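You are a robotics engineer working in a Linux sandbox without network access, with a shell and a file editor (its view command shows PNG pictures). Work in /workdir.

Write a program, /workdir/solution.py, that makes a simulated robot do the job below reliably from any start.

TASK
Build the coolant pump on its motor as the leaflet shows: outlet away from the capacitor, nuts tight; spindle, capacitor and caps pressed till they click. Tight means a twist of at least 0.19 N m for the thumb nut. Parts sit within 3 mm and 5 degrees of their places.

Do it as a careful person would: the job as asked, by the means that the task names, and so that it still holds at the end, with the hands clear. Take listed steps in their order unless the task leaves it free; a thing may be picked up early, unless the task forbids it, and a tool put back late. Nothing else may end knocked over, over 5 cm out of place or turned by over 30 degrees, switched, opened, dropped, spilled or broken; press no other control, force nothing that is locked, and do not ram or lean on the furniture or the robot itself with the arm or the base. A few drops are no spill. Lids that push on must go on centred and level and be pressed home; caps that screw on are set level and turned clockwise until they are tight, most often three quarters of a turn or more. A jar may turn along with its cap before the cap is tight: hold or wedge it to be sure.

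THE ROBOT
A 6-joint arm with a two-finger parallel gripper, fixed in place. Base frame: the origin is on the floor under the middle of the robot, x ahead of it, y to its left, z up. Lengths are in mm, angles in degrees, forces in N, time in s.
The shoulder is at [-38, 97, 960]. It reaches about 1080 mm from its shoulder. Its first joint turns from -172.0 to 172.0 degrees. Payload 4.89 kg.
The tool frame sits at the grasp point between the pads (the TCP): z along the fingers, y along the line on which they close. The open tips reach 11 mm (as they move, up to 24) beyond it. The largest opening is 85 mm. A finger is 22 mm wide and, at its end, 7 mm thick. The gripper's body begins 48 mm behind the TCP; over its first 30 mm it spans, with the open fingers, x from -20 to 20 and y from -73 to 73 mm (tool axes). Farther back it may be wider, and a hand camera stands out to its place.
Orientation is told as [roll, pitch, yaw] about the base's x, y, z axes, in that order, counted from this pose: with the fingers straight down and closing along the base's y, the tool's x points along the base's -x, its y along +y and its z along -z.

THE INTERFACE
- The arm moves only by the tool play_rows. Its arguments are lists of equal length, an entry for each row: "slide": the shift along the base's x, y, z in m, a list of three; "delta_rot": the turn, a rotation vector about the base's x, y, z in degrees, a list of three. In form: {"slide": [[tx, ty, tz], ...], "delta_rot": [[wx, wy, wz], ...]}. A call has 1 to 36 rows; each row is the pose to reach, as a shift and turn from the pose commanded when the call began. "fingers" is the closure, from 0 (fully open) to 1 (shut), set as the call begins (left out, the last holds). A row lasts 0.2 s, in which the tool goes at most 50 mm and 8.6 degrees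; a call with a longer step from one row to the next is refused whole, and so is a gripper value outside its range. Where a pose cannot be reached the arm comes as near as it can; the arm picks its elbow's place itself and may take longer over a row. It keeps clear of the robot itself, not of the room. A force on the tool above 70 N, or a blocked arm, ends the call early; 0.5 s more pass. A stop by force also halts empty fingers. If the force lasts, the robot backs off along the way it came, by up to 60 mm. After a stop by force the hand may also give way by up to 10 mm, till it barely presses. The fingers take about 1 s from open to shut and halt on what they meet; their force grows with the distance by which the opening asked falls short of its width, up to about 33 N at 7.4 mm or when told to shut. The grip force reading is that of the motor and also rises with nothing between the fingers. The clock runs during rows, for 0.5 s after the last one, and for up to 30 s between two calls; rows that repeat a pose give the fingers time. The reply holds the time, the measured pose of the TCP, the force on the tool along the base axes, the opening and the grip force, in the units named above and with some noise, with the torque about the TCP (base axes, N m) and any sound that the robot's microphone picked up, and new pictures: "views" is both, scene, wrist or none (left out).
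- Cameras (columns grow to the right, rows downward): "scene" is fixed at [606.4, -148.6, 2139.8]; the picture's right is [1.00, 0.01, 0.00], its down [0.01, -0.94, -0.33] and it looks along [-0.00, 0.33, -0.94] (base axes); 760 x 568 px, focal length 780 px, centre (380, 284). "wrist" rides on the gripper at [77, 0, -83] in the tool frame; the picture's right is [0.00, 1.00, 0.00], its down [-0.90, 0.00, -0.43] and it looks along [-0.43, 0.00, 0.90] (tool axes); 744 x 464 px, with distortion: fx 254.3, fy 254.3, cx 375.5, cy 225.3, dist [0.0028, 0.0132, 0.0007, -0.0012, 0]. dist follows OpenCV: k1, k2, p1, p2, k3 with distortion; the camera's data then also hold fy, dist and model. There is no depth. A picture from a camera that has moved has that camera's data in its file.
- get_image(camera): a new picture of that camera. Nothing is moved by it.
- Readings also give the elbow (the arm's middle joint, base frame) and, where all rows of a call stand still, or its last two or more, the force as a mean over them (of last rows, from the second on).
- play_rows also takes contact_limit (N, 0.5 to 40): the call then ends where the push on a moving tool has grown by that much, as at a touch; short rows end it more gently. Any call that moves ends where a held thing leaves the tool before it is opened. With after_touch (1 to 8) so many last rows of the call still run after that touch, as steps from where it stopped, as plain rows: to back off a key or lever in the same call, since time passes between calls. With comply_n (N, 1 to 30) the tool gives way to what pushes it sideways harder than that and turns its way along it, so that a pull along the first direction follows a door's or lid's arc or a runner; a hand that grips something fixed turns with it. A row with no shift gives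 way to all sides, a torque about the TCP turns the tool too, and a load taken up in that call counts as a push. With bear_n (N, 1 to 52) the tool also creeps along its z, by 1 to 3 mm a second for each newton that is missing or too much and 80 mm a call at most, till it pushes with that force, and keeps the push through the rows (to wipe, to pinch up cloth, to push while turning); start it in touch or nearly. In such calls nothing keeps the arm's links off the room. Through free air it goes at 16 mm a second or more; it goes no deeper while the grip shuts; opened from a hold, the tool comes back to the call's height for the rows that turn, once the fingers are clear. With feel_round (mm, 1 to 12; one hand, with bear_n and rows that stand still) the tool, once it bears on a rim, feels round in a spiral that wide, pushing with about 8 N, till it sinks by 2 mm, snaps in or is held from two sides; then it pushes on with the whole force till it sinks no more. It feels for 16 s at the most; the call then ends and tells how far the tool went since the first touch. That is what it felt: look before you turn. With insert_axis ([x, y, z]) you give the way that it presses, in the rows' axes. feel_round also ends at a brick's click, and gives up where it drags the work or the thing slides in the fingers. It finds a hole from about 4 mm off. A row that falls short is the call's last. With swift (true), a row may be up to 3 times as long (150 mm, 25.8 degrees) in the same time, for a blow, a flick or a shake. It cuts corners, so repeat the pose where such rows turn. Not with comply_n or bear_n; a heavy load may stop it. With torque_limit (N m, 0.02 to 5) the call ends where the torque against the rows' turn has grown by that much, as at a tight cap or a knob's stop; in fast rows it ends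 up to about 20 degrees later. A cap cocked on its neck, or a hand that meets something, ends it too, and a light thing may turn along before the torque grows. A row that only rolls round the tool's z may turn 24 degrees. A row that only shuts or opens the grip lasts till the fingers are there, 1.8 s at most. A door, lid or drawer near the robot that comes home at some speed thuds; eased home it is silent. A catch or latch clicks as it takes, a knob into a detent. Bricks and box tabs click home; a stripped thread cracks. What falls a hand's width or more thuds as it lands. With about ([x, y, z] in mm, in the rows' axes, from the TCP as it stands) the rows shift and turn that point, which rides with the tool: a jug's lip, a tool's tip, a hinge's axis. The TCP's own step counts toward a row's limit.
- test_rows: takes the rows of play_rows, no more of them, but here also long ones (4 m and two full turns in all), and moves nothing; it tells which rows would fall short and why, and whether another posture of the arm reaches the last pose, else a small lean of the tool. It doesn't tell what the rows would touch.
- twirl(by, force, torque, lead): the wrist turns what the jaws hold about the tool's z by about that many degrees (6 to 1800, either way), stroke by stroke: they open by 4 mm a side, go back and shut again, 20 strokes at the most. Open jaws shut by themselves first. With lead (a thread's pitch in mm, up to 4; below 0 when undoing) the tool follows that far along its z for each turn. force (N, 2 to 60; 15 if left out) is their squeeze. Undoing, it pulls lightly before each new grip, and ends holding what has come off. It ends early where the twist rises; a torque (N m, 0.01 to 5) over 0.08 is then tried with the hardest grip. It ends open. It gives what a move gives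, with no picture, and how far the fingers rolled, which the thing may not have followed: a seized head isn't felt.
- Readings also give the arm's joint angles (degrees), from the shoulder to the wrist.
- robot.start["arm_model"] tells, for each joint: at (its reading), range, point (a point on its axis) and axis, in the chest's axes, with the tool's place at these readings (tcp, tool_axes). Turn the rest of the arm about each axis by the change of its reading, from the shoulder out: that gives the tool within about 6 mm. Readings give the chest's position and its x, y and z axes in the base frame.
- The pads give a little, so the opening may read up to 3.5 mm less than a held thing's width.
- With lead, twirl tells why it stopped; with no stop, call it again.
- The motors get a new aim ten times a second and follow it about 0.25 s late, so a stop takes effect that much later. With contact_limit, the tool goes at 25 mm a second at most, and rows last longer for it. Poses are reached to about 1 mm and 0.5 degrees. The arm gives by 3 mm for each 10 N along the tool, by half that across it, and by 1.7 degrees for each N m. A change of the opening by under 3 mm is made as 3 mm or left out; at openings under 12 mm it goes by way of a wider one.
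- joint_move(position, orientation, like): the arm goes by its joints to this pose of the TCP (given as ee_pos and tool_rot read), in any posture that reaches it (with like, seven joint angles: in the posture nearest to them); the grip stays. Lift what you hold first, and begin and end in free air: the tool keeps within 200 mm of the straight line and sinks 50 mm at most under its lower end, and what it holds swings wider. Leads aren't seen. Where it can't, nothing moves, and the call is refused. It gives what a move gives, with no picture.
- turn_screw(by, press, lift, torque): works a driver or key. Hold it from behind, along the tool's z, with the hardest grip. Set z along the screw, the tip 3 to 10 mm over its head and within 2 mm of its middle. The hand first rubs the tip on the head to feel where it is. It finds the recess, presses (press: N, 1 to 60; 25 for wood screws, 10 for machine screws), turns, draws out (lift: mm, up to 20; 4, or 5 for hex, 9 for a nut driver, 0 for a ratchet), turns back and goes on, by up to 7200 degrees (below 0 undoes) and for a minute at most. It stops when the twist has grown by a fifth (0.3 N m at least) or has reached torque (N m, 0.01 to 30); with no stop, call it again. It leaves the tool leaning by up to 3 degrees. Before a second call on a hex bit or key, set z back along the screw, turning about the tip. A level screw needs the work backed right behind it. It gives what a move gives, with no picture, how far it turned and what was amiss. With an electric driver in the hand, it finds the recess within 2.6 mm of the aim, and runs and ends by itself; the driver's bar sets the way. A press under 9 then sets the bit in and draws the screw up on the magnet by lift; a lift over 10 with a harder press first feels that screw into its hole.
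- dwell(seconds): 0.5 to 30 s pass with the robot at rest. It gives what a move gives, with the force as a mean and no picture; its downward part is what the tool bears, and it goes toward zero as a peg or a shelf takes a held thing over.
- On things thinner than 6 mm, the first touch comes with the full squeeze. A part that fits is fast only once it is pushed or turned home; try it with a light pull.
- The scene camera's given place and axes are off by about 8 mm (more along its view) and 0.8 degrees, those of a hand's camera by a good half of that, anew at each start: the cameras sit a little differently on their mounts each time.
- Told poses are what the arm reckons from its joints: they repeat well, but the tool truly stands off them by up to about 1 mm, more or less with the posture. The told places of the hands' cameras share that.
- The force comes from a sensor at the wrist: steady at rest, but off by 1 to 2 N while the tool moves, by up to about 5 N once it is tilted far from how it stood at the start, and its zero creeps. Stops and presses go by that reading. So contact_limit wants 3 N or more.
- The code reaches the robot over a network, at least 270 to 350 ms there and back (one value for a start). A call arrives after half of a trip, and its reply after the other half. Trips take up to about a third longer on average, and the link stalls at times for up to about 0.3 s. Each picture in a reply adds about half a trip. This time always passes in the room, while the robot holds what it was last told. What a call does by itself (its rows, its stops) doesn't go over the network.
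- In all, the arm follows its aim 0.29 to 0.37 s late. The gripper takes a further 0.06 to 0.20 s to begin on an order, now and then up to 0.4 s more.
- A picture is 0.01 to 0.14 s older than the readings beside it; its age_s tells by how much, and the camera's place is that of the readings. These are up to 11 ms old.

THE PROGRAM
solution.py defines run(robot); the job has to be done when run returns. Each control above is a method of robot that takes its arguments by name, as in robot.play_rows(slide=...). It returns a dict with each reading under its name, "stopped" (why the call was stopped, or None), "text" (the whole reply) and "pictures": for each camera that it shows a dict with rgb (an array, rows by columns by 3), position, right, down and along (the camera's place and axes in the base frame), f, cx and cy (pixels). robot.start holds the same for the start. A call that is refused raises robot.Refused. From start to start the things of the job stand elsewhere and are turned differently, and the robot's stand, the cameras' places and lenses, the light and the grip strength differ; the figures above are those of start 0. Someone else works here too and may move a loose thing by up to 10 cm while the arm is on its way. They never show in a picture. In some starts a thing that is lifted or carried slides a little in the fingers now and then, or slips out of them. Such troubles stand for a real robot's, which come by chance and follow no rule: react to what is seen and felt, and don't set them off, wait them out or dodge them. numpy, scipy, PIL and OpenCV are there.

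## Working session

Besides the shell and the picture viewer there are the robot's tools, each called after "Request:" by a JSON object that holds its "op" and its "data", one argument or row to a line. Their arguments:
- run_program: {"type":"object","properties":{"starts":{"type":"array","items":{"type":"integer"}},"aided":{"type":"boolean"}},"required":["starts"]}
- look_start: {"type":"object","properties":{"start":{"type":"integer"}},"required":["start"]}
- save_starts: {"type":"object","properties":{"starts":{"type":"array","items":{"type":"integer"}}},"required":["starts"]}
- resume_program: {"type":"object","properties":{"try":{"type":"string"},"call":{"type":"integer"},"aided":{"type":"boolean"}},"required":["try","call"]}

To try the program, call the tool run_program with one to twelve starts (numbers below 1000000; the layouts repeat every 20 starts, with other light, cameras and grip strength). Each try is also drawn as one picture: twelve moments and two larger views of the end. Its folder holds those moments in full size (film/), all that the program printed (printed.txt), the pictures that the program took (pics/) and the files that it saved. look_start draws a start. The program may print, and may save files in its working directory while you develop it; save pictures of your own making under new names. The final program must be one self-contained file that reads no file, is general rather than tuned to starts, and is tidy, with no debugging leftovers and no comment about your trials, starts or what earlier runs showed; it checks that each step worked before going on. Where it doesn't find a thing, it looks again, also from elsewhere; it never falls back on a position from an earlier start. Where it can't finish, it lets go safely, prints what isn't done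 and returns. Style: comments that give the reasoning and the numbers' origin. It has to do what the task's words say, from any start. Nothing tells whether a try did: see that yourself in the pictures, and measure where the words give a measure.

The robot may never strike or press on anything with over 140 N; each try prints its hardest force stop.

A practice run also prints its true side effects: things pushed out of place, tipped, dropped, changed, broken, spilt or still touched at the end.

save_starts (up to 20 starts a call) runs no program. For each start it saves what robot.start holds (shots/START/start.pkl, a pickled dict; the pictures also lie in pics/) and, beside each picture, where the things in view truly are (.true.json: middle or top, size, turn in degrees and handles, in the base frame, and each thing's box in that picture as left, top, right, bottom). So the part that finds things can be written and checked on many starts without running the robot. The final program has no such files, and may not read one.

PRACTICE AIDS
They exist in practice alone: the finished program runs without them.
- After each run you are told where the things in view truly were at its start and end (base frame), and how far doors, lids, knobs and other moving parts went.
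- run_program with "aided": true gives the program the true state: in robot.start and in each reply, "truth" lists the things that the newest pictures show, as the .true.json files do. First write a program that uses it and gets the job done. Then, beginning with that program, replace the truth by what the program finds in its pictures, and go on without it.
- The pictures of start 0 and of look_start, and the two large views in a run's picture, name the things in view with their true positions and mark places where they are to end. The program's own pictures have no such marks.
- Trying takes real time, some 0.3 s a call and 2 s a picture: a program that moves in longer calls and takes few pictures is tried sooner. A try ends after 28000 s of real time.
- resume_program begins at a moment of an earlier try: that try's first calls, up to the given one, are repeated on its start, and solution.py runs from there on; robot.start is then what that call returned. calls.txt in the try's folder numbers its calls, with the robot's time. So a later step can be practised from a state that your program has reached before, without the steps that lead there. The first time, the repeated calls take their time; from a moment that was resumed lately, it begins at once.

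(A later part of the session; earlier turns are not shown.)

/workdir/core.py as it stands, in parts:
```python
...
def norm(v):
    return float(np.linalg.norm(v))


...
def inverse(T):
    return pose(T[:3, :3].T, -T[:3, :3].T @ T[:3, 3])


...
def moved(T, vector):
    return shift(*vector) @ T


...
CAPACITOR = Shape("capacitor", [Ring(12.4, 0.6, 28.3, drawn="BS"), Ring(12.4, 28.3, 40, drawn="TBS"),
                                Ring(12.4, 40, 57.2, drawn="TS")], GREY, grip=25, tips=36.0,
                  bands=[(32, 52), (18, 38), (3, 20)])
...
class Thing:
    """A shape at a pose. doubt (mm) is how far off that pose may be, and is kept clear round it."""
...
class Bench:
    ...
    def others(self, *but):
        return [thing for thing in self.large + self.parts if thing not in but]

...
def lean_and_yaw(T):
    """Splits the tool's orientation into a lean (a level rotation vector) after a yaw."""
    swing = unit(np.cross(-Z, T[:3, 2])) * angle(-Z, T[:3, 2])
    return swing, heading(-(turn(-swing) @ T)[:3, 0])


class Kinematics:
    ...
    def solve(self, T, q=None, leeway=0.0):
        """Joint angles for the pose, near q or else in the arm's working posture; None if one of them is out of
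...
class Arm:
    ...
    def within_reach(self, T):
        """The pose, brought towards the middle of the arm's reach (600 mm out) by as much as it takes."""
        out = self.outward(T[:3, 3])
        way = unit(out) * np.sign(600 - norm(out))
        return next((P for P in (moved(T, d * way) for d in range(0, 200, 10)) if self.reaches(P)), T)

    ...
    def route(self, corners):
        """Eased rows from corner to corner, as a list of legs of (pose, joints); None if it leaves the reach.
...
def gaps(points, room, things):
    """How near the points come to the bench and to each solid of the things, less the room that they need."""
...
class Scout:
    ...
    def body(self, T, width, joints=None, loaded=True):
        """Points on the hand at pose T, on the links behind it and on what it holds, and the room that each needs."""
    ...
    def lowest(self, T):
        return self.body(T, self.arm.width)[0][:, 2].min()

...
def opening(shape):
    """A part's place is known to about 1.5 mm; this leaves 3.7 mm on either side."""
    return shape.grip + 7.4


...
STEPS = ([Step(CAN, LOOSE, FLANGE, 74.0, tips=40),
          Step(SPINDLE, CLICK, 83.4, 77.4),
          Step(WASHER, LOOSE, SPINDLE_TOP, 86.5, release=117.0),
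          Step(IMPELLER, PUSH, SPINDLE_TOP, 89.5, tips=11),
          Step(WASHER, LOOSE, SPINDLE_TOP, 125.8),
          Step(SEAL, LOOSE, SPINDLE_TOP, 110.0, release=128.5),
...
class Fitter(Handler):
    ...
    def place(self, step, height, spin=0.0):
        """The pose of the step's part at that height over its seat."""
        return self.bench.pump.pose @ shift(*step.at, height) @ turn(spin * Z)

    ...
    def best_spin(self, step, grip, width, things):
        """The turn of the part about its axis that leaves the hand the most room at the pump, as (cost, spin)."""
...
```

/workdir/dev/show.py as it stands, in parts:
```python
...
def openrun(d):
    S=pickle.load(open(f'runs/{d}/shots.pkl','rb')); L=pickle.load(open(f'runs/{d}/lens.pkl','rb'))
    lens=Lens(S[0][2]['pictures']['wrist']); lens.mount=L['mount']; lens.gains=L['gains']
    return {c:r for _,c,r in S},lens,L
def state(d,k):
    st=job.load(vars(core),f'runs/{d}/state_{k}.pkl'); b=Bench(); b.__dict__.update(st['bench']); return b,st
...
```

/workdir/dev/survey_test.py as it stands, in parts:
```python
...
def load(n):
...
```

```bash
cd /workdir; cat src/i_job.py; cat dev/d_job.py dev/job.py dev/show.py dev/tools.py build.py
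```

```text
# ---------------------------------------------------------------------------
# The job
# ---------------------------------------------------------------------------

LOOSE, PUSH, CLICK, THREAD = range(4)       # kinds of fit


class Step:
    """A part and its place on the pump. Heights are those of the part's foot over the bench: it enters at entry,
    is let go at release and is home at seat. Where it needs a push, the fingertips give that, opened by tips."""

    def __init__(self, shape, fit, entry, seat, at=(0, 0), release=None, tips=0):
        self.shape, self.fit, self.entry, self.seat, self.at, self.tips = shape, fit, entry, seat, at, tips
        self.release = seat if release is None else release


SPINDLE_TOP = 134.3
# The leaflet's order. The first washer and the seal are let go where the fingers can follow no farther, and fall
# into place; a nut rests on the top of its stud.
STEPS = ([Step(CAN, LOOSE, FLANGE, 74.0, tips=40),
          Step(SPINDLE, CLICK, 83.4, 77.4),
          Step(WASHER, LOOSE, SPINDLE_TOP, 86.5, release=117.0),
          Step(IMPELLER, PUSH, SPINDLE_TOP, 89.5, tips=11),
          Step(WASHER, LOOSE, SPINDLE_TOP, 125.8),
          Step(SEAL, LOOSE, SPINDLE_TOP, 110.0, release=128.5),
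          Step(CASING, PUSH, STUD_TOP, FLANGE + 0.5)]
         + [Step(NUT, THREAD, STUD_TOP, FLANGE + LUG_TOP, at, release=152.0) for at in STUDS]
         + [Step(CAP, CLICK, FLANGE + PORT_TOP, 165.0, (x, 0)) for x in (0, OUTLET_X)]
         + [Step(CAPACITOR, CLICK, SOCKET_TOP, 80.0, (SOCKET_X, 0))])
# Where a part is offered again when it meets the rim. The fits have 0.7 to 1 mm of play.
PECKS = [0 * X] + [radius * level(a) for radius, turns in ((1.0, (0, 180, 90, 270)), (1.7, range(45, 405, 60)))
                   for a in turns]


class Fitter(Handler):
    def __init__(self, robot):
        super().__init__(robot)
        self.bench.wanted = [step.shape for step in STEPS]
        self.built = MOTOR          # the pump with the parts that are done
        self.fast = False           # whether the step's part was heard or felt to come home

    def expect(self, step, height):
        """Reckon with the step's part on the pump, at that height; None takes it off again."""
        solids = [] if height is None else [solid.shifted(*step.at, height) for solid in step.shape.solids]
        self.bench.pump.shape = Shape("pump", self.built.solids + solids, is_round=False)

    def place(self, step, height, spin=0.0):
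        """The pose of the step's part at that height over its seat."""
        return self.bench.pump.pose @ shift(*step.at, height) @ turn(spin * Z)

    def foot(self, part):
        """The height over the bench of a part that has that pose in the tool frame."""
        return (inverse(self.bench.pump.pose) @ self.arm.pose @ part)[2, 3]

    def best_spin(self, step, grip, width, things):
        """The turn of the part about its axis that leaves the hand the most room at the pump, as (cost, spin)."""
        found = [(np.inf, None)]
        for spin in range(0, 360, 15) if step.shape.is_round or not width else (0,):
            low, high = (self.place(step, z, spin) @ grip for z in (step.release + 3, step.entry + 60))
            room = self.clearance(low, width, things, loaded=False)
            if room.min() > 0 and self.arm.reaches(high):
                away = abs(wrap(lean_and_yaw(low)[1] - self.facing(low[:3, 3])))
                found.append((crowding(room) + away / 400, spin))
        return min(found, key=lambda entry: entry[0])

    def direct_grip(self, step, part):
        """The best grip with which the part can go straight to the pump, as (cost, grip). The two long parts can
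        be fitted with a slanted one."""
        found = self.grips(part, span(55, 5) if part.shape in (SPINDLE, CAPACITOR) else (0,), (None,))
        return min([(cost + self.best_spin(step, grip, opening(part.shape), self.bench.others(part))[0], grip)
                    for cost, grip, _ in found[:6]], key=lambda entry: entry[0], default=(np.inf, None))

    def fetch(self, step):
        """Get the part into the hand so that it can be fitted. One that lies on its side, upside down, cramped or
        at the end of the arm's reach is first set down better, turned by a right angle at a time."""
        part = None
        for moves in range(5):
            part = self.find(step.shape, part)
            cost, grip = self.direct_grip(step, part)
            # A grip costs about 1 for each thing that the fingers come close to, and 3 for a slant.
            found = []
            for goals in ((0, 12), (90, 100), (180,)) if cost > 4.5 + 2 * moves else ():
                if goals[0] < lean(part.pose) + 45:
                    found += [(c + goals[0] / 18, *rest) for c, *rest in self.grips(part, span(180, 5), goals)[:1]]
            found.append((cost - 3, grip, None))
            cost, grip, tilt = min(found, key=lambda entry: entry[0])
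            if cost == np.inf:
                raise Trouble(f"there is no way to take hold of the {step.shape.name}")
            self.pick(part, grip)
            if tilt is None:
                return
            part = self.set_down(tilt)
        raise Trouble(f"the {step.shape.name} could not be set upright")

    def hover(self, step, grip, width):
        """Bring the hand to where the part, held by grip(), is 10 mm over its entry. The pump may be moved at any
        time, so it is found again from above everything, and from there. Gives the part's spin."""
        bench = self.bench
        for _ in range(6):
            _, spin = self.best_spin(step, grip(), width, bench.others(bench.pump) + [Thing(self.built, bench.pump.pose, 1)])
            if spin is None:
                raise Trouble("there is no room for the hand at the pump")
            T, before = self.place(step, step.entry + 10, spin) @ grip(), bench.pump.pose
            near = norm((T - self.arm.aim)[:2, 3]) < 60
            view = self.look(T if near else moved(T, max(self.ceiling - self.lowest(T), 30) * Z))
            if self.held:
                self.check_hold(view)
            bench.follow_pump([view])
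            if near and norm((bench.pump.pose - before)[:3, 3]) < 3:
                return spin
        raise Trouble("the pump does not stay in its place")

    def insert(self, step):
        """Lower the held part into its place, as far as a grip can push it, and let go."""
        arm, held, clicks = self.arm, self.held, self.arm.clicks
        spin = self.hover(step, lambda: inverse(held.pose), opening(step.shape))
        # The pads hold about 20 N along the part, and the arm gives 1 mm for each 2.6 N.
        push = 14 if step.fit in (PUSH, CLICK) else 4
        inside = max(step.entry - 3.5, step.release + 0.7)
        for peck in PECKS:
            arm.settle(moved(self.place(step, step.entry + 4, spin), peck) @ inverse(held.pose))
            for height, row in ((max(step.entry - 4, step.release), 1.0), (step.release, 2.0)):
                way = height - push / 2.6 - (inverse(self.bench.pump.pose) @ arm.aim @ held.pose)[2, 3]
                touched = way < -0.1 and arm.slide(moved(arm.aim, way * Z), row, contact_limit=push)
                log('lower', touched, self.foot(held.pose), arm.force, 'off', (inverse(self.place(step, 0)) @ arm.pose @ held.pose)[:2, 3], arm.clicks - clicks)
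                if touched:
                    break
            if self.foot(held.pose) < inside or arm.clicks > clicks:
                break
        else:
            raise Trouble(f"the {step.shape.name} does not go in")
        self.fast = step.fit == CLICK and arm.clicks > clicks
        self.expect(step, self.foot(held.pose) if step.fit in (PUSH, CLICK) else step.seat)
        if step.shape is NUT:
            self.tighten()
        if step.shape is SEAL:
            arm.slide(moved(arm.aim, 0.7 * Z))
        self.let_go(max(arm.width, opening(step.shape) - 2))

    def tighten(self):
        """Turn the nut between the fingers till it is tight. The studs have a pitch of 1.25 mm, and a nut goes down
        by 8 mm. The twist asked for lies above the task's 0.19 N m by twice the noise of its reading."""
        for _ in range(5):
            stop = self.arm.call("twirl", by=1440, torque=0.25, lead=1.25, force=20)
            log('twirl', stop, self.arm.reply['fingers rolled'], self.foot(np.eye(4)), self.arm.reply['moment'])
            if stop:
                break
        self.fast = "rose to the torque" in stop

    def retighten(self, step, nut):
        """Take hold of a nut that is on its stud, and tighten it."""
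        grip, height = straight_grip(nut), nut.pose[2, 3] - self.bench.pump.pose[2, 3]
        self.arm.set_fingers(opening(NUT))
        spin = self.hover(step, lambda: grip, opening(NUT))
        if self.arm.slide(self.place(step, height, spin) @ grip, 3.0, contact_limit=4):
            raise Trouble("the fingers met something beside the nut")
        self.tighten()
        self.let_go(self.arm.width)

    def press(self, step):
        """Push the part home with the fingertips."""
        arm, clicks = self.arm, self.arm.clicks
        grip = shift(z=step.shape.height + fingertip(step.tips)) @ DOWN
        arm.set_fingers(step.tips)
        spin = self.hover(step, lambda: grip, step.tips)
        arm.slide(self.place(step, step.seat - 2, spin) @ grip, 2.0, contact_limit=4)
        log('press touch', self.foot(inverse(grip)))
        for force in (25, 38, 52, 52):
            arm.bear(force)
            arm.slide(moved(arm.aim, -12 * Z), 1.0, contact_limit=4)
            log('pressed', force, self.foot(inverse(grip)), arm.width, arm.clicks - clicks)
            home = self.foot(inverse(grip)) < step.seat + 1.5
            self.fast = arm.clicks > clicks or home and (force == 52 or step.fit != CLICK)
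            if self.fast:
                break
        self.expect(step, self.foot(inverse(grip)))
        # Under the push, open tips may have closed in on the spindle.
        self.let_go(step.tips and step.tips + 9)

    def centre_seal(self):
        """The seal is as wide as the can's flange under it, so closing the fingers on both, along the pump's
        two axes, slides it off the lip on which it has caught."""
        arm = self.arm
        arm.set_fingers(CAN.grip + 16)
        for spin in (0, 90):
            low = [self.bench.pump.pose @ shift(z=FLANGE + 3 + fingertip(CAN.grip)) @ turn((spin + half) * Z) @ DOWN
                   for half in (0, 180)]
            T = min(low, key=lambda T: abs(wrap(lean_and_yaw(T)[1] - self.facing(T[:3, 3]))))
            self.goto(moved(T, 55 * Z))
            if arm.slide(T, 3.0, contact_limit=4):
                raise Trouble("the fingers met something beside the seal")
            arm.set_fingers(CAN.grip - 1)
            self.let_go(CAN.grip + 16)
        self.fast = True

    def locate(self, step):
        """The step's part as two pictures show it on the pump, from the side and from above; None if it is not there."""
        bench, shape = self.bench, step.shape
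        for _ in range(3):
            top = apply(self.place(step, max(step.entry + shape.height, bench.pump.shape.height) + 45), 0 * Z)
            yaw = lean_and_yaw(self.arm.aim)[1] if tilt_of(self.arm.aim) < 10 else self.facing(top)
            views = [self.look(self.arm.within_reach(pointing_down(yaw, top) @ shift(*offset)))
                     for offset in ((0, 20, 0), (-70, -20, 0))]
            before = bench.pump.pose
            bench.follow_pump(views)
            if norm((bench.pump.pose - before)[:3, 3]) < 3:
                break
        others = [Thing(self.built, bench.pump.pose)]
        poses = [self.place(step, z) for z in np.arange(step.seat, step.entry + 4, 3.0)]
        aside = span(8 if shape is SEAL else 2, 1)
        fits = [refine(shape, T, views, (1, 1, 2, 2, 2, 1), (3, 2, 1.5, 1.5), others=others)
                for _, T in search(shape, poses, grid(aside, aside, span(1, 1)), views, others)[:3]]
        part = Thing(shape, max(fits, key=lambda T: match(shape, T, views, others)[1]))
        part.share, colour = match(shape, part.pose, views, others)[0], own_colour(shape, part.pose, views, ())
        log('locate', (inverse(self.place(step, step.seat)) @ part.pose)[:3, 3], lean(part.pose), part.share, colour)
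        # Colour tells most parts from the pump. The capacitor is grey on grey: only its edges or its click tell it.
        there = colour > 0.4 and part.share > (0.4 if shape is CAPACITOR and not self.fast else 0.2)
        self.expect(step, part.pose[2, 3] - bench.pump.pose[2, 3] if there else None)
        return part if there else None

    def finish(self, step, part):
        """Do what the part on the pump still needs. True if that is nothing."""
        off = (inverse(self.place(step, step.seat)) @ part.pose)[:3, 3]
        # In shares of the 3 mm and 5 degrees that are allowed. Pictures tell that to about a third, and touch better.
        astray = max(norm(off[:2]) / 3, abs(off[2]) / 3, lean(part.pose) / 5)
        if astray < (1.4 if self.fast else 0.75 * (step.fit == LOOSE)):
            return True
        if step.shape is WASHER:        # it is on the spindle; if it has stuck there, the next part takes it along
            return True
        if step.shape is SEAL:
            self.centre_seal()
        elif step.shape is NUT:
            self.retighten(step, part)
        else:
            self.press(step)
        return False

    def recover(self):
        """Get clear of whatever has gone wrong, look at everything again, and set down what is still held."""
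        if not self.gripping:
            self.held = None
            self.arm.set_fingers(self.arm.width + 4)
        self.retreat()
        self.survey()
        if self.held:
            self.set_down(self.grasp_tilt)

    def do(self, step):
        """Fit one part, and see that it is in its place."""
        self.fast, offered, troubles = False, False, 0
        lost = self.bench.pump is None
        for _ in range(30):
            try:
                if lost:
                    self.recover()
                    lost = False
                elif self.held:
                    offered = True
                    self.insert(step)
                elif offered and (part := self.locate(step)):
                    if self.finish(step, part):
                        self.expect(step, step.seat)
                        self.built = self.bench.pump.shape
                        self.bench.wanted.remove(step.shape)
                        return
                else:
                    self.fast = offered = False
                    self.fetch(step)
            except (Trouble, ValueError) as trouble:        # a ValueError: pictures that left nothing to fit
                print(f"{step.shape.name}: {trouble}")
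                log('TROUBLE', repr(trouble))
                lost, troubles = True, troubles + 1
                if troubles > 6:
                    break
        raise Trouble(f"the {step.shape.name} could not be fitted")

    def stand_clear(self):
        """Put down what is still held, on the mat if there is a way, and take the hand up out of the work."""
        arm = self.arm
        with contextlib.suppress(Trouble, ValueError):
            if self.gripping:
                self.retreat()
                self.set_down(self.grasp_tilt)
        with contextlib.suppress(Trouble):
            if self.gripping:
                arm.slide(moved(arm.aim, (BENCH - self.lowest(arm.aim) - 5) * Z), 3.0, contact_limit=3)
        with contextlib.suppress(Trouble):
            self.held = None
            arm.set_fingers(arm.width + 8)
            self.retreat()
            arm.slide(arm.within_reach(moved(arm.aim, max(SURVEY_HEIGHT - arm.aim[2, 3], 0) * Z)))


def run(robot):
    fitter = Fitter(robot)
    try:
        for step in STEPS:
            fitter.do(step)
        print("The pump is built.")
    except Trouble as trouble:
        print(f"Stopped: {trouble}. Not fitted: {', '.join(shape.name for shape in fitter.bench.wanted)}.")
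    finally:
        fitter.stand_clear()


import sys; sys.path.insert(0,'/workdir')
from dev.job import *
def run(robot):
    n=int(os.getcwd().split('start')[-1])
    def again(f,k):
        if k==10 and n in (42,50):
            for s in STEPS[7:9]:
                f.retighten(s,Thing(NUT,f.place(s,s.seat)))
    drive(robot,globals(),force={43:(1,2,5),46:(1,4,5,6),56:(0,1,2,3,5,13)}.get(n,()),extra=again)
"""dev driver: runs the steps, logs against the truth, pickles the state after each step (state_K.pkl)."""
from dev.rec import *
import glob,os,io,traceback,json
G={}
LOG=[]
def log(*a):
    fm=lambda x:f'{x:.2f}' if isinstance(x,float) else '('+' '.join(map(fm,x))+')' if isinstance(x,tuple) else str(x)
    s=' '.join(map(fm,a))
    f=G.get('fitter'); pre=f"[{G['rec'].n} {f.arm.reply['t']:.0f}] " if f else ''
    if a[0]=='TROUBLE' and 'ValueError' in s: s+=traceback.format_exc()[-700:]
    if a[0]=='slide': G['slide']=a[1]; return
    open('log.txt','a').write(pre+s+'\n')
NAMES={'magnet can':'magnet can','spindle':'ceramic spindle','thrust washer':'thrust washer','impeller':'magnet impeller','seal':'casing seal','casing':'pump casing','thumb nut':'thumb nut','port cap':'port cap','capacitor':'motor capacitor'}
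def versus(g,shape,T):
    """estimate minus truth (aided only)"""
    tr=G['rec'].truth
    m=g['apply'](T,shape.middle+((17.5,0,0) if shape.name=='casing' else 0))
    c=[t for t in tr or [] if t['name']==NAMES.get(shape.name)]
    if not c: return f"at {m} lean {g['lean'](T):.0f}"
    t=min(c,key=lambda t:np.linalg.norm(m-t['centre']))
    return f"at {m} err {m-t['centre']} lean {g['lean'](T):.0f}/{t['tilt']}"
def save(g,f,k):
    class P(pickle.Pickler):
        def persistent_id(s,o):
            if type(o).__name__=='Shape':
                for n,v in g.items():
                    if v is o: return ('g',n)
                return ('new',o.name,[(type(x).__name__,x.__dict__) for x in o.solids],o.colour)
            if type(o).__name__=='Thing': return ('thing',id(o),o.__dict__)
    P(open(f'state_{k}.pkl','wb')).dump(dict(bench=f.bench.__dict__,mount=f.lens.mount,gains=f.lens.gains,k=k,n=G['rec'].n,t=f.arm.reply['t'],pos=f.arm.reply['ee_pos']))
def load(g,path):
    seen={}
    class U(pickle.Unpickler):
        def persistent_load(s,p):
            if p[0]=='g': return g[p[1]]
            if p[0]=='new':
                so=[]
                for n,d in p[2]: x=object.__new__(g[n]); x.__dict__.update(d); so.append(x)
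                return g['Shape'](p[1],so,p[3],is_round=False)
            if p[1] not in seen:
                x=g['Thing'](p[2]['shape'],p[2]['pose']); x.__dict__.update(p[2]); seen[p[1]]=x
            return seen[p[1]]
    return U(open(path,'rb')).load()
def instrument(g,f):
    def wrap(obj,name,after):
        fn=getattr(obj,name)
        def w(*a,**k):
            old=G['rec'].tag; G['rec'].tag=(old+'/'+name)[-60:]
            try: r=fn(*a,**k)
            finally: G['rec'].tag=old
            after(r,*a,**k); return r
        setattr(obj,name,w)
    wrap(f,'survey',lambda r,*a:log('survey',[(p.shape.name[:6],*p.middle[:2].round().astype(int).tolist()) for p in f.bench.parts]))
    wrap(f,'inspect',lambda r,p:log('inspect',p.shape.name,'->',r and f"{r.shape.name} {versus(g,r.shape,r.pose)} sh {r.share:.2f} ev {r.evidence:.0f}"))
    wrap(f,'pick',lambda r,p,gr:log('picked tilt',g['tilt_of'](p.pose@gr),'slant',g['tilt_of'](gr),'width',f.arm.width))
    wrap(f,'set_down',lambda r,t:log('set down tilt',t,versus(g,r.shape,r.pose)))
    wrap(f,'recover',lambda r,*a:log('recovered')); wrap(f,'insert',lambda r,*a:None); wrap(f,'centre_seal',lambda r:log('centred'))
    fn=f.check_hold
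    def ch(view):
        b=f.grasp; m=f.held.shape.middle
        try: fn(view)
        finally:
            a=f.held.pose
            log('hold d',g['apply'](a,m)-g['apply'](b,m),round(g['turn_between'](b,a)[1]),'sh',f.held.share,G.get('slide'),'w',f.arm.width,versus(g,f.held.shape,view.tool@a))
            G['holds'].append((G['rec'].n,f.held.shape.name,b,a))
    f.check_hold=ch; G['holds']=[]
    fp=f.bench.follow_pump
    def follow(*a,**k):
        b=f.bench.pump.pose; fp(*a,**k); p=f.bench.pump
        log('pump d',(p.pose-b)[:3,3],g['turn_between'](b,p.pose)[2],'sh',p.share)
    f.bench.follow_pump=follow
def begin(robot,g):
    rec=G['rec']=Rec(robot); f=G['fitter']=g['Fitter'](rec); k=0
    f.bench.wanted=[s.shape for s in g['STEPS']]
    if robot.start['t']>0:
        start=os.getcwd().split('start')[-1]
        for p in sorted(glob.glob(f'/workdir/runs/*_start{start}/state_*.pkl'),reverse=True):
            st=load(g,p)
            if abs(st['t']-robot.start['t'])<1e-3 and np.allclose(st['pos'],robot.start['ee_pos'],atol=.3): break
        else: raise Exception('no state for t=%s'%robot.start['t'])
        f.bench.__dict__.update({a:b for a,b in st['bench'].items() if not callable(b)}); f.lens.mount=st['mount']; f.lens.gains=st['gains']; k=st['k']; rec.n=st['n']; f.built=f.bench.pump.shape
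    return rec,f,k
def drive(robot,g,last=14,force=(),extra=None):
    rec,f,k0=begin(robot,g); t=time.time(); k=k0
    instrument(g,f); follow=f.bench.__dict__['follow_pump']
    force=set(force); ins=f.insert
    def insert(step):
        if k in force: force.discard(k); raise g['Trouble']('forced')
        return ins(step)
    f.insert=insert
    def checkpoint(k):
        del f.bench.__dict__['follow_pump']; save(g,f,k); f.bench.follow_pump=follow; log('== state',k,'call',rec.n,'real',round(time.time()-t))
    try:
        for k in range(k0,last):
            rec.tag=str(k); f.do(g['STEPS'][k]); checkpoint(k+1)
            if extra: extra(f,k)
        print('all done')
    except Exception as e:
        print('step',k,repr(e)); log(traceback.format_exc()[-900:])
    finally:
        try: f.stand_clear()
        except Exception as e: log(traceback.format_exc()[-900:])
        print('t',f.arm.reply['t'],'real',round(time.time()-t),'in calls',round(rec.wall),'pics',len(rec.shots))
        rec.save(); pickle.dump(dict(mount=f.lens.mount,gains=f.lens.gains,holds=G['holds']),open('lens.pkl','wb'))
from dev.tools import *
from dev import job
import core,glob
np.set_printoptions(precision=2,suppress=True,linewidth=160)
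def openrun(d):
    S=pickle.load(open(f'runs/{d}/shots.pkl','rb')); L=pickle.load(open(f'runs/{d}/lens.pkl','rb'))
    lens=Lens(S[0][2]['pictures']['wrist']); lens.mount=L['mount']; lens.gains=L['gains']
    return {c:r for _,c,r in S},lens,L
def state(d,k):
    st=job.load(vars(core),f'runs/{d}/state_{k}.pkl'); b=Bench(); b.__dict__.update(st['bench']); return b,st
def logged(d,word): return [(int(l[1:].split()[0]),l) for l in open(f'runs/{d}/log.txt') if l[0]=='[' and word in l]
import sys,pickle; sys.path.insert(0,'/workdir')
from core import *
def crop(v,c,rad,size=380,models=(),gamma=1,label='',rgb=None):
    d=np.array(c)-v.eye; z=unit(d); x=v.camera[:3,0]; x=-unit(x-z*(z@x)); y=np.cross(z,x)
    k=rad/norm(d)/(size/2); g=(np.arange(size)-size/2)*k
    r=z+g[None,:,None]*x+g[:,None,None]*y
    uv=v.project(v.eye+r*100).astype('f4')
    im=cv2.remap(v.image if rgb is None else rgb,uv[...,0],uv[...,1],cv2.INTER_CUBIC)[:,:,::-1]
    im=(255*(np.clip(im,0,255)/255.)**gamma).astype('u1').copy()
    for solids,T in models:
        P,_=visible_edges(solids,T,v,1.5); W=apply(T,P)-v.eye
        for a,b in zip(W@x/(W@z)/k+size/2,W@y/(W@z)/k+size/2): cv2.circle(im,(int(round(a*8)),int(round(b*8))),8,(255,0,255),-1,cv2.LINE_AA,3)
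    cv2.putText(im,str(label),(3,14),0,.45,(0,0,255),1); return im
def sheet(ims,name='/workdir/v/a.png',cols=4):
    ims=list(ims)
    while len(ims)%cols: ims.append(ims[0]*0)
    cv2.imwrite(name,np.vstack([np.hstack(ims[i:i+cols]) for i in range(0,len(ims),cols)]))
def fitdims(make,dims,T,views,free,posefree=(0,1,2,5),reaches=(6,4,3,2,1.5,1.5,1.5),lens=None,pitch=1.5,verbose=True):
    """offline: fit dims + pose (+mount)"""
    dims=dict(dims)
    for reach in reaches:
        n=len(free)+len(posefree)+(6 if lens else 0); H=np.eye(n)*.05; g=np.zeros(n); tot=[]
        for v in views:
            def pts(dm):
                eye=apply(inverse(T),v.eye); base=make(dims); cur=make(dm); out=[]
                for s0,s1 in zip(base,cur):
                    for a,b in zip(s0.edges(eye,pitch),s1.edges(eye,pitch)): out.append(b if len(a[0])==len(b[0]) else a)
                return np.vstack([p for p,_ in out]),np.vstack([t for _,t in out])
            P,Tn=pts(dims); W=apply(T,P); keep=v.shows(W)&~hidden_by(make(dims),T,W,v.eye)
            if keep.sum()<5: continue
            uv=v.project(W[keep]); nr=unit(v.project(apply(T,P+.1*Tn)[keep])-uv)[:,::-1]*(1,-1)
            off,st=find_edges(v,uv,nr,reach); J=[];e=1e-3
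            for k in free:
                J.append(((v.project(apply(T,pts({**dims,k:dims[k]+e})[0][keep]))-uv)*nr).sum(1)/e)
            def D(k):
                x=np.zeros(6);x[k]=e; return shift(*x[:3])@turn(x[3:])
            for k in posefree: J.append(((v.project(apply(T@D(k),P[keep]))-uv)*nr).sum(1)/e)
            if lens:
                for k in range(6): J.append(((lens.pixels(apply(inverse(v.camera@D(k)),W[keep]))-uv)*nr).sum(1)/e)
            J=np.array(J).T; w=st/(1+(off/(reach*.4))**2); H+=J.T@(J*w[:,None]); g+=J.T@(w*off); tot.append((np.average(np.abs(off),weights=w+1e-9).round(2),(st*np.exp(-off**2/2)).mean().round(2)))
        x=np.linalg.solve(H,g)
        for k,d in zip(free,x): dims[k]+=d
        y=np.zeros(6); y[list(posefree)]=x[len(free):len(free)+len(posefree)]; T=T@shift(*y[:3])@turn(y[3:])
        if lens: lens.mount=lens.mount@shift(*x[-6:-3])@turn(x[-3:])
    if verbose: print({k:round(float(dims[k]),2) for k in free},T[:3,3].round(2),round(heading(T[:3,0]),2),round(lean(T),2),[(float(a),float(b)) for a,b in tot])
    return dims,T
def mount(x): return shift(*x[:3])@pose(turn(x[3:])[:3,:3]@NOMINAL_MOUNT[:3,:3],NOMINAL_MOUNT[:3,3])
def unmount(M): return np.r_[M[:3,3]-NOMINAL_MOUNT[:3,3],turn_between(NOMINAL_MOUNT,M)].round(2)
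def add_stock(b):
    for shape,place in b.stock: b.parts.append(Thing(shape,b.kit.pose@shift(*place),2.0)); b.parts[-1].stock=shape,place
import glob,sys
s=''.join(open(f).read() for f in sorted(glob.glob('/workdir/src/*.py')))
open('/workdir/core.py','w').write(s)
if len(sys.argv)>1:
    extra='' if sys.argv[1]=='final' else open(sys.argv[1]).read()
    open('/workdir/solution.py','w').write((s+extra).rstrip()+'\n')
```

```bash
cd /workdir; nproc; free -g; ls runs | tail -30; cat runs/027_start45/log.txt | tail -50
```

```text
2
               total        used        free      shared  buff/cache   available
Mem:               3           0           3           0           0           3
Swap:              0           0           0
024_start0
024_start2
024_start3
024_start5
025_start0
025_start1
025_start2
025_start3
025_start5
025_start7
026_start0
026_start1
026_start12
026_start14
026_start4
026_start7
026_start8
026_start9
027_start41
027_start42
027_start43
027_start44
027_start45
027_start46
027_start49
027_start50
027_start51
027_start52
027_start55
027_start56
[364 2055] hold d [-0.8  0.1  0.3] 0 sh 0.48 -0.00 w 28.10 at [494.2 368.3 964.1] err [ 0.2 -0.7 -0.9] lean 0/1
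[364 2055] pump d [0.1 0.3 0. ] -0.07 sh 0.67
[365 2058] hold d [-0.8  0.2  0.2] 0 sh 0.48 -0.02 w 28.10 at [494.4 368.3 934.5] err [ 0.4 -0.7 -1.5] lean 0/1
[365 2058] pump d [-0.1 -0.1  0. ] -0.02 sh 0.65
[367 2064] lower False 167.65 [-0.9 -0.4 -0.2] off [ 0.3 -0. ] 0
[368 2067] lower True 165.85 [-2.1 -1.5 13.4] off [ 0.9 -0.2] 0
[372 2076] pump d [-0.  -0.2  0. ] 0.15 sh 0.60
[372 2076] locate [ 0.4 -0.1  1.3] 0.49 0.78 1.00
[374 2081] pump d [0.  0.3 0. ] -0.09 sh 0.72
[375 2084] pump d [-0. -0.  0.] -0.02 sh 0.69
[376 2087] press touch 166.51
[377 2092] bear 25  [-4.8 -1.9 22.6] 0.00 3
[379 2096] pressed 25 165.31 0.00 1
[383 2104] pump d [ 0.2 -0.1  0. ] 0.03 sh 0.61
[383 2104] locate [ 0.  -0.2  0.4] 0.78 0.72 1.00
[383 2104] == state 13 call 383 real 3593
[387 2126] inspect capacitor -> capacitor at [482.6 522.6 752.1] err [ 0.6 -0.4  0.1] lean 89/90 sh 0.64 ev 214
[394 2151] hold d [-0.4  0.1 -0.1] 0 sh 0.53 -0.02 w 24.30 at [482.6 522.9 796.9] err [ 0.6 -0.1 -0.1] lean 89/90
[394 2151] picked tilt -9.10 slant 80.00 width 24.30
[401 2178] set down tilt -10.00 at [ 88.  584.  752.4] err [  1.    0.  -70.6] lean 90/91
[405 2202] inspect capacitor -> capacitor at [ 88.4 584.  752.2] err [ 0.4 -1.   0.2] lean 89/90 sh 0.61 ev 187
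[413 2234] hold d [0.  0.1 0.2] 0 sh 0.42 0.01 w 24.30 at [ 88.4 584.3 797.2] err [ 1.4 -0.7  0.2] lean 89/90
[413 2234] picked tilt 34.06 slant -55.00 width 24.30
[413 2234] TROUBLE NoWay('there is no clear way for the arm')
[427 2293] survey [('someth', 456, 898), ('someth', 1108, 305)]
[437 2350] set down tilt 34.06 at [ 88.  584.  752.7] err [  1.    0.  -70.3] lean 89/90
[437 2350] recovered
[439 2358] pump d [ 0.   0.2 -0. ] -0.01 sh 0.67
[439 2358] locate [-1.7 -0.7 -0.5] 2.79 0.32 1.00
[443 2381] inspect capacitor -> capacitor at [ 87.5 584.2 752. ] err [ 0.5 -0.8 -0. ] lean 90/90 sh 0.61 ev 183
[450 2411] hold d [ 0.1 -0.1  0. ] 0 sh 0.48 0.10 w 24.30 at [ 87.3 584.5 796.8] err [ 0.3 -0.5 -0.2] lean 90/90
[450 2411] picked tilt 39.64 slant -50.00 width 24.30
[450 2411] TROUBLE NoWay('there is no clear way for the arm')
[462 2459] survey [('someth', 484, 927), ('someth', 1111, 308), ('capaci', 975, -42), ('capaci', 1113, 142)]
[469 2503] set down tilt 39.64 at [ 68.  584.  752.3] err [ -0.   -1.  -70.7] lean 90/90
[469 2503] recovered
[471 2512] pump d [ 0.1  0.6 -0. ] 0.00 sh 0.67
[471 2512] locate [-1.5 -1.3  3.4] 1.55 0.40 1.00
[473 2517] pump d [-0.1  0.  -0. ] 0.03 sh 0.60
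[474 2520] pump d [-0.2 -0.   0. ] -0.02 sh 0.57
[475 2525] press touch 77.91
[476 2530] bear 25  [-1.9 -0.6 12.3] 0.00 3
[478 2533] pressed 25 27.51 0.00 0
[479 2538] bear 38  [-6.3 -2.8 34.9] 0.00 3
[481 2542] pressed 38 27.41 0.00 0
[482 2546] bear 52  [-9.3 -3.7 46.8] 0.00 3
[484 2550] pressed 52 27.31 0.00 0
[488 2559] pump d [ 0.  0. -0.] 0.05 sh 0.63
[488 2559] locate [-0.7 -2.   2.1] 0.55 0.41 1.00
[488 2559] == state 14 call 488 real 4054
```

```bash
cd /workdir; cat dev/rec.py dev/plan_test.py dev/ed.py; grep -n "^413\|^ *413" runs/027_start45/calls.txt | cut -c1-300; head -c 1500 runs/027_start45/replies.txt
```

```text
"""dev: records every reply that has a picture; prints truth comparisons."""
import pickle,time,copy
import numpy as np
np.set_printoptions(precision=1,suppress=True,linewidth=170)
class Rec:
    def __init__(s,robot,n=0):
        s.robot=robot; s.start=robot.start; s.Refused=robot.Refused; s.shots=[]; s.n=n; s.tag=''; s.truth=robot.start.get('truth'); s.wall=0
    def __getattr__(s,name):
        f=getattr(s.robot,name)
        def g(**kw):
            t=time.time(); r=f(**kw); s.n+=1; s.wall+=time.time()-t
            if r.get('stopped') and 'as much as' not in r['stopped'] or 'heard' in r['text']: open('replies.txt','a').write(f'[{s.n}] {name} '+' | '.join(l for l in r['text'].splitlines() if l.startswith(('heard','stop','ee_pos','gripper_w')))+'\n')
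            if r.get('pictures'): s.shots.append((s.tag,s.n,r)); s.truth=r.get('truth')
            return r
        return g
    def save(s,name='shots.pkl'): pickle.dump(s.shots,open(name,'wb'))
from dev.close_test import *
import types
def g(n):
    cv2.setNumThreads(1)
    S,lens,V,b,th=load(n); out=[]
    f=Fitter(types.SimpleNamespace(start=pickle.load(open(f'shots/{n}/start.pkl','rb')))); f.bench=b; f.lens=lens
    b.wanted=[s.shape for s in STEPS]; add_stock(b)
    close={c:W for (name,c),W in groups(S,lens)}
    for t in th:
        sh=NAMES.get(t['name'])
        if sh is None or sh in (WASHER,SEAL,SPINDLE): continue
        c=tuple(t['centre']); p=None
        if c in close: p=b.identify([sh],np.array(c[:2])-(17.5*level(t['yaw'])[:2] if sh is CASING else 0),close[c],b.large,half=8)
        if p is None: p=Thing(sh,shift(*c)@turn(t['yaw']*Z)@shift(*-sh.middle)@shift(-17.5*(sh is CASING)),3.)
        b.parts.append(p)
    for step in STEPS:
        sh=step.shape; part=min([p for p in b.parts if p.shape is sh],key=lambda p:norm(p.middle-b.pump.middle)); d0=part.doubt; part.doubt=1.; t0=time.time(); txt=''
        for _ in range(4):
            direct=f.grips(part,span(55,5) if sh in (SPINDLE,CAPACITOR) else (0,),(None,))
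            direct=[(c+f.best_spin(step,gr,opening(sh))[0],gr,c) for c,gr,_ in direct[:6]]
            if direct and min(d[0] for d in direct)<np.inf:
                c,gr,c0=min(direct,key=lambda e:e[0]); gap=f.clearance(part.pose@gr,opening(sh),b.others(part)).min()
                txt+=f' direct cost {c0:.1f}+{c-c0:.1f} tilt {tilt_of(part.pose@gr):.0f} gap {gap:.1f}'; easy=_==0 and lean(part.pose)<1 and gap>(1.5 if not part.stock else -1); break
            easy=False
            for goals in ((0,12),(90,100),(180,)):
                found=f.grips(part,span(180,5),goals) if goals[0]<lean(part.pose)+45 else []
                if found: break
            else: txt+=' NO GRIP'; break
            c,gr,tilt=found[0]; f.held=Thing(sh,inverse(gr)); b.parts.remove(part); pl=f.free_places(tilt); f.held=None
            txt+=f' [lean {lean(part.pose):.0f} cost {c:.1f} tilt {tilt_of(part.pose@gr):.0f}->{tilt:.0f} places {len(pl)}]'
            if not pl: txt+=' NO PLACE'; b.parts.append(part); break
            T=pl[0]@inverse(gr); L=lean(T); goal=round(L/90)*90
            T=resting(sh,swing(T[:3,2],unit(T[:3,2]*(1,1,0)) if goal==90 else Z)@T,np.r_[apply(T,sh.middle)[:2],740]); part=Thing(sh,T,1.); b.parts.append(part)
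        if not easy: out.append(f'{n} {sh.name} r={norm(f.arm.outward(part.middle)):.0f}{txt} {time.time()-t0:.1f}s')
        b.parts.remove(part); f.mount(step)
    return out
if __name__=='__main__':
    with mp.Pool(2) as P:
        for o in P.imap(g,[int(a) for a in sys.argv[1:]] or ALL): print('\n'.join(o),flush=True)
def sub(p,a,b):
    s=open(p).read(); assert s.count(a)==1,(p,a,s.count(a)); open(p,'w').write(s.replace(a,b))
def cut(p,a,b,new):
    s=open(p).read(); i=s.index(a); j=s.index(b,i) if b else len(s); open(p,'w').write(s[:i]+new+s[j:])
413:413 2233.6 s play_rows
[97] play_rows ee_pos: [444.7, 318.8, 884.5] | gripper_width: 5.9 | heard: snap
[248] twirl ee_pos: [444.5, 368.9, 917.2] | gripper_width: 36.5 | stopped: the twist at the wrist rose to the torque asked for
[272] twirl ee_pos: [445.1, 268.6, 914.3] | gripper_width: 36.7 | stopped: the twist at the wrist rose to the torque asked for
[293] twirl ee_pos: [495.2, 319.1, 915.7] | gripper_width: 37.5 | stopped: the twist at the wrist rose to the torque asked for
[315] twirl ee_pos: [394.7, 318.0, 915.9] | gripper_width: 37.5 | stopped: the twist at the wrist rose to the torque asked for
[345] play_rows ee_pos: [445.4, 318.8, 944.3] | gripper_width: 0.0 | heard: snap
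[377] play_rows ee_pos: [494.8, 369.4, 944.4] | gripper_width: 0.0 | heard: snap
```

```bash
cd /workdir; for s in 41 43 44 46 49 52 56; do echo "=== $s"; grep -n "TROUBLE\|set down\|== state" runs/027_start$s/log.txt | cut -c1-150 | grep -v "== state" ; done
```

```text
=== 41
104:[195 710] TROUBLE Trouble('the part slipped out of the fingers')
110:[222 854] TROUBLE Trouble('the part slipped out of the fingers')
174:[340 1964] TROUBLE Trouble('the part slipped out of the fingers')
=== 43
19:[47 219] TROUBLE Trouble('forced')
21:[67 329] set down tilt 0.00 at [ 40.  704.  768.3] err [  0.    0.  -70.7] lean 0/0
42:[111 525] TROUBLE Trouble('forced')
44:[128 619] set down tilt 0.00 at [180.  544.  741.5] err [  0.    0.  -70.5] lean 0/0
82:[196 856] TROUBLE Trouble('the fingers did not close on the thrust washer')
83:[198 859] TROUBLE Trouble('the part slipped out of the fingers')
87:[222 993] TROUBLE Trouble('the fingers did not close on the thrust washer')
88:[223 995] TROUBLE Trouble('the part slipped out of the fingers')
92:[247 1131] TROUBLE Trouble('the fingers did not close on the thrust washer')
93:[249 1134] TROUBLE Trouble('the part slipped out of the fingers')
97:[272 1261] TROUBLE Trouble('the fingers did not close on the thrust washer')
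=== 44
134:[239 1188] TROUBLE Trouble('the part slipped out of the fingers')
143:[265 1307] TROUBLE Trouble('the thumb nut has slid in the fingers')
145:[283 1391] set down tilt -0.00 at [656.  -36.  747.6] err [  0.    0.  -71.4] lean 1/0
180:[339 1930] TROUBLE Trouble('the part slipped out of the fingers')
187:[363 2041] TROUBLE Trouble('the port cap has slid in the fingers')
188:[367 2053] TROUBLE Trouble('the part slipped out of the fingers')
194:[444 2348] TROUBLE Trouble('no port cap is to be seen')
198:[523 2674] TROUBLE Trouble('no port cap is to be seen')
202:[600 2992] TROUBLE Trouble('no port cap is to be seen')
206:[676 3306] TROUBLE Trouble('no port cap is to be seen')
=== 46
19:[48 221] TROUBLE Trouble('forced')
21:[65 312] set down tilt -0.00 at [156.  664.  768.3] err [  0.    0.  -70.7] lean 0/0
72:[156 628] TROUBLE Trouble('forced')
74:[173 720] set down tilt 0.00 at [516.  344.  741.5] err [  1.    0.  -70.5] lean 0/0
93:[206 838] TROUBLE Trouble('forced')
95:[216 877] TROUBLE Trouble('there is no room to set the seal down')
97:[224 934] TROUBLE Trouble('there is no room to set the seal down')
99:[232 993] TROUBLE Trouble('there is no room to set the seal down')
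101:[240 1051] TROUBLE Trouble('there is no room to set the seal down')
103:[248 1106] TROUBLE Trouble('there is no room to set the seal down')
105:[256 1163] TROUBLE Trouble('there is no room to set the seal down')
=== 49
7:[35 197] TROUBLE Trouble('there is no room to set the magnet can down')
9:[53 309] TROUBLE Trouble('there is no room to set the magnet can down')
11:[71 421] TROUBLE Trouble('there is no room to set the magnet can down')
13:[89 532] TROUBLE Trouble('there is no room to set the magnet can down')
15:[107 644] TROUBLE Trouble('there is no room to set the magnet can down')
17:[125 756] TROUBLE Trouble('there is no room to set the magnet can down')
19:[143 868] TROUBLE Trouble('there is no room to set the magnet can down')
28:[152 898] set down tilt 17.95 at [132. 800. 764.] err [ -1.   0. -70.] lean 67/68
=== 52
74:[144 547] TROUBLE Trouble('the part slipped out of the fingers')
80:[168 676] TROUBLE Trouble('the fingers did not close on the seal')
81:[169 677] TROUBLE Trouble('the part slipped out of the fingers')
92:[201 836] TROUBLE Trouble('the part slipped out of the fingers')
98:[256 1089] TROUBLE Trouble('no seal is to be seen')
102:[308 1360] TROUBLE Trouble('no seal is to be seen')
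106:[360 1627] TROUBLE Trouble('no seal is to be seen')
=== 56
1:[10 32] TROUBLE Trouble('the motor is not seen')
2:[19 63] TROUBLE Trouble('the motor is not seen')
3:[28 97] TROUBLE Trouble('the motor is not seen')
4:[37 129] TROUBLE Trouble('the motor is not seen')
5:[46 162] TROUBLE Trouble('the motor is not seen')
6:[55 194] TROUBLE Trouble('the motor is not seen')
7:[64 228] TROUBLE Trouble('the motor is not seen')
```

```bash
cd /workdir; cat > dev/t45.py <<'E'
from dev.show import *
import types
d='027_start45'
R,lens,L=openrun(d); b,st=state(d,13)
start=pickle.load(open('shots/5/start.pkl','rb'))
r=R[413]; print({k:r[k] for k in ('ee_pos','tool_rot','joint angles')}); print(R[383]['joint angles'],R[383]['chest position'],start['chest position'])
f=Fitter(types.SimpleNamespace(start=start)); f.bench=b; f.lens=lens; f.arm.reply=r; f.arm.aim=f.arm.pose
h=[x for x in L['holds'] if x[0]==413][0]; f.held=Thing(CAPACITOR,h[3]); f.grasp=h[2]; f.built=b.pump.shape
b.parts=[p for p in b.parts if p.shape is not CAPACITOR]
step=STEPS[-1]; c,spin=f.best_spin(step,inverse(f.held.pose),opening(CAPACITOR),b.others()); print(c,spin)
T=f.place(step,step.entry+10,spin)@inverse(f.held.pose); T=moved(T,max(f.ceiling-f.lowest(T),30)*Z)
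print(T, lean_and_yaw(T), lean_and_yaw(f.arm.aim), f.arm.kinematics.solve(T), f.arm.joints, f.arm.kinematics.limits)
arm,start,things=f.arm,f.arm.aim,b.others()
over=max(f.ceiling+P[2,3]-f.lowest(P) for P in (start,T))
for more in (2,50,100):
    corners=[start,*(arm.within_reach(moved(P,max(over+more-P[2,3],0)*Z)) for P in (start,T)),T]
    print([c[:3,3] for c in corners],[arm.kinematics.solve(c) for c in corners])
    legs=arm.route([A for A,B in zip(corners,corners[1:]) if norm(A-B)>0.01]+[T])
    print(legs is None)
    if legs:
        for leg in legs: print(np.array([gaps(*f.body(P,arm.width,q),things).min() for P,q in leg]))
E
python3 -m dev.t45
```

```text
{'ee_pos': [66.0, 584.1, 811.7], 'tool_rot': [0.3, 34.3, -178.8], 'joint angles': [89.6, 33.5, 0.0, 107.4, 141.5, 124.3, -91.6]}
[26.9, 21.9, 0.0, 88.2, 110.1, 89.8, -18.6] [-0.1, -0.0, 960.0] [-0.0, 0.1, 960.1]
0.13443608380946714 225
[[  0.    -1.    -0.01 382.37]
 [ -0.58  -0.01   0.82 239.95]
 [ -0.82   0.    -0.58 991.33]
 [  0.     0.     0.     1.  ]] (array([54.75,  0.47, -0.  ]), 90.423273443434) (array([  0.4, -34.3,   0. ]), -178.89257889602368) None [ 89.6  33.5 107.4 141.5 124.3 -91.6] [[-164.   164. ]
 [ -14.5  106. ]
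 [  15.   154. ]
 [ -60.   267. ]
 [-164.   164. ]
 [-169.   169. ]]
[array([ 66. , 584.1, 811.7]), array([ 66.  , 584.1 , 993.33]), array([406.44, 257.86, 993.33]), array([382.37, 239.95, 991.33])] [array([ 89.63,  33.46, 107.46, 141.62, 124.31, -91.67]), array([ 89.63,  17.76,  98.38, 116.84, 124.31, -91.67]), array([ -12.5 ,  -13.53,  135.93,  104.78,   37.27, -111.7 ]), None]
True
[array([ 66. , 584.1, 811.7]), array([  66.  ,  584.1 , 1041.33]), array([ 422.49,  269.8 , 1041.33]), array([382.37, 239.95, 991.33])] [array([ 89.63,  33.46, 107.46, 141.62, 124.31, -91.67]), array([ 89.63,  15.24,  94.13, 110.07, 124.31, -91.67]), array([  -9.97,  -14.42,  129.45,  100.63,   36.58, -107.66]), None]
True
[array([ 66. , 584.1, 811.7]), array([  66.  ,  584.1 , 1091.33]), array([ 438.53,  281.74, 1091.33]), array([382.37, 239.95, 991.33])] [array([ 89.63,  33.46, 107.46, 141.62, 124.31, -91.67]), array([ 89.63,  13.4 ,  88.88, 102.98, 124.3 , -91.67]), array([  -7.68,  -14.34,  122.34,   96.65,   36.07, -103.88]), None]
True
```

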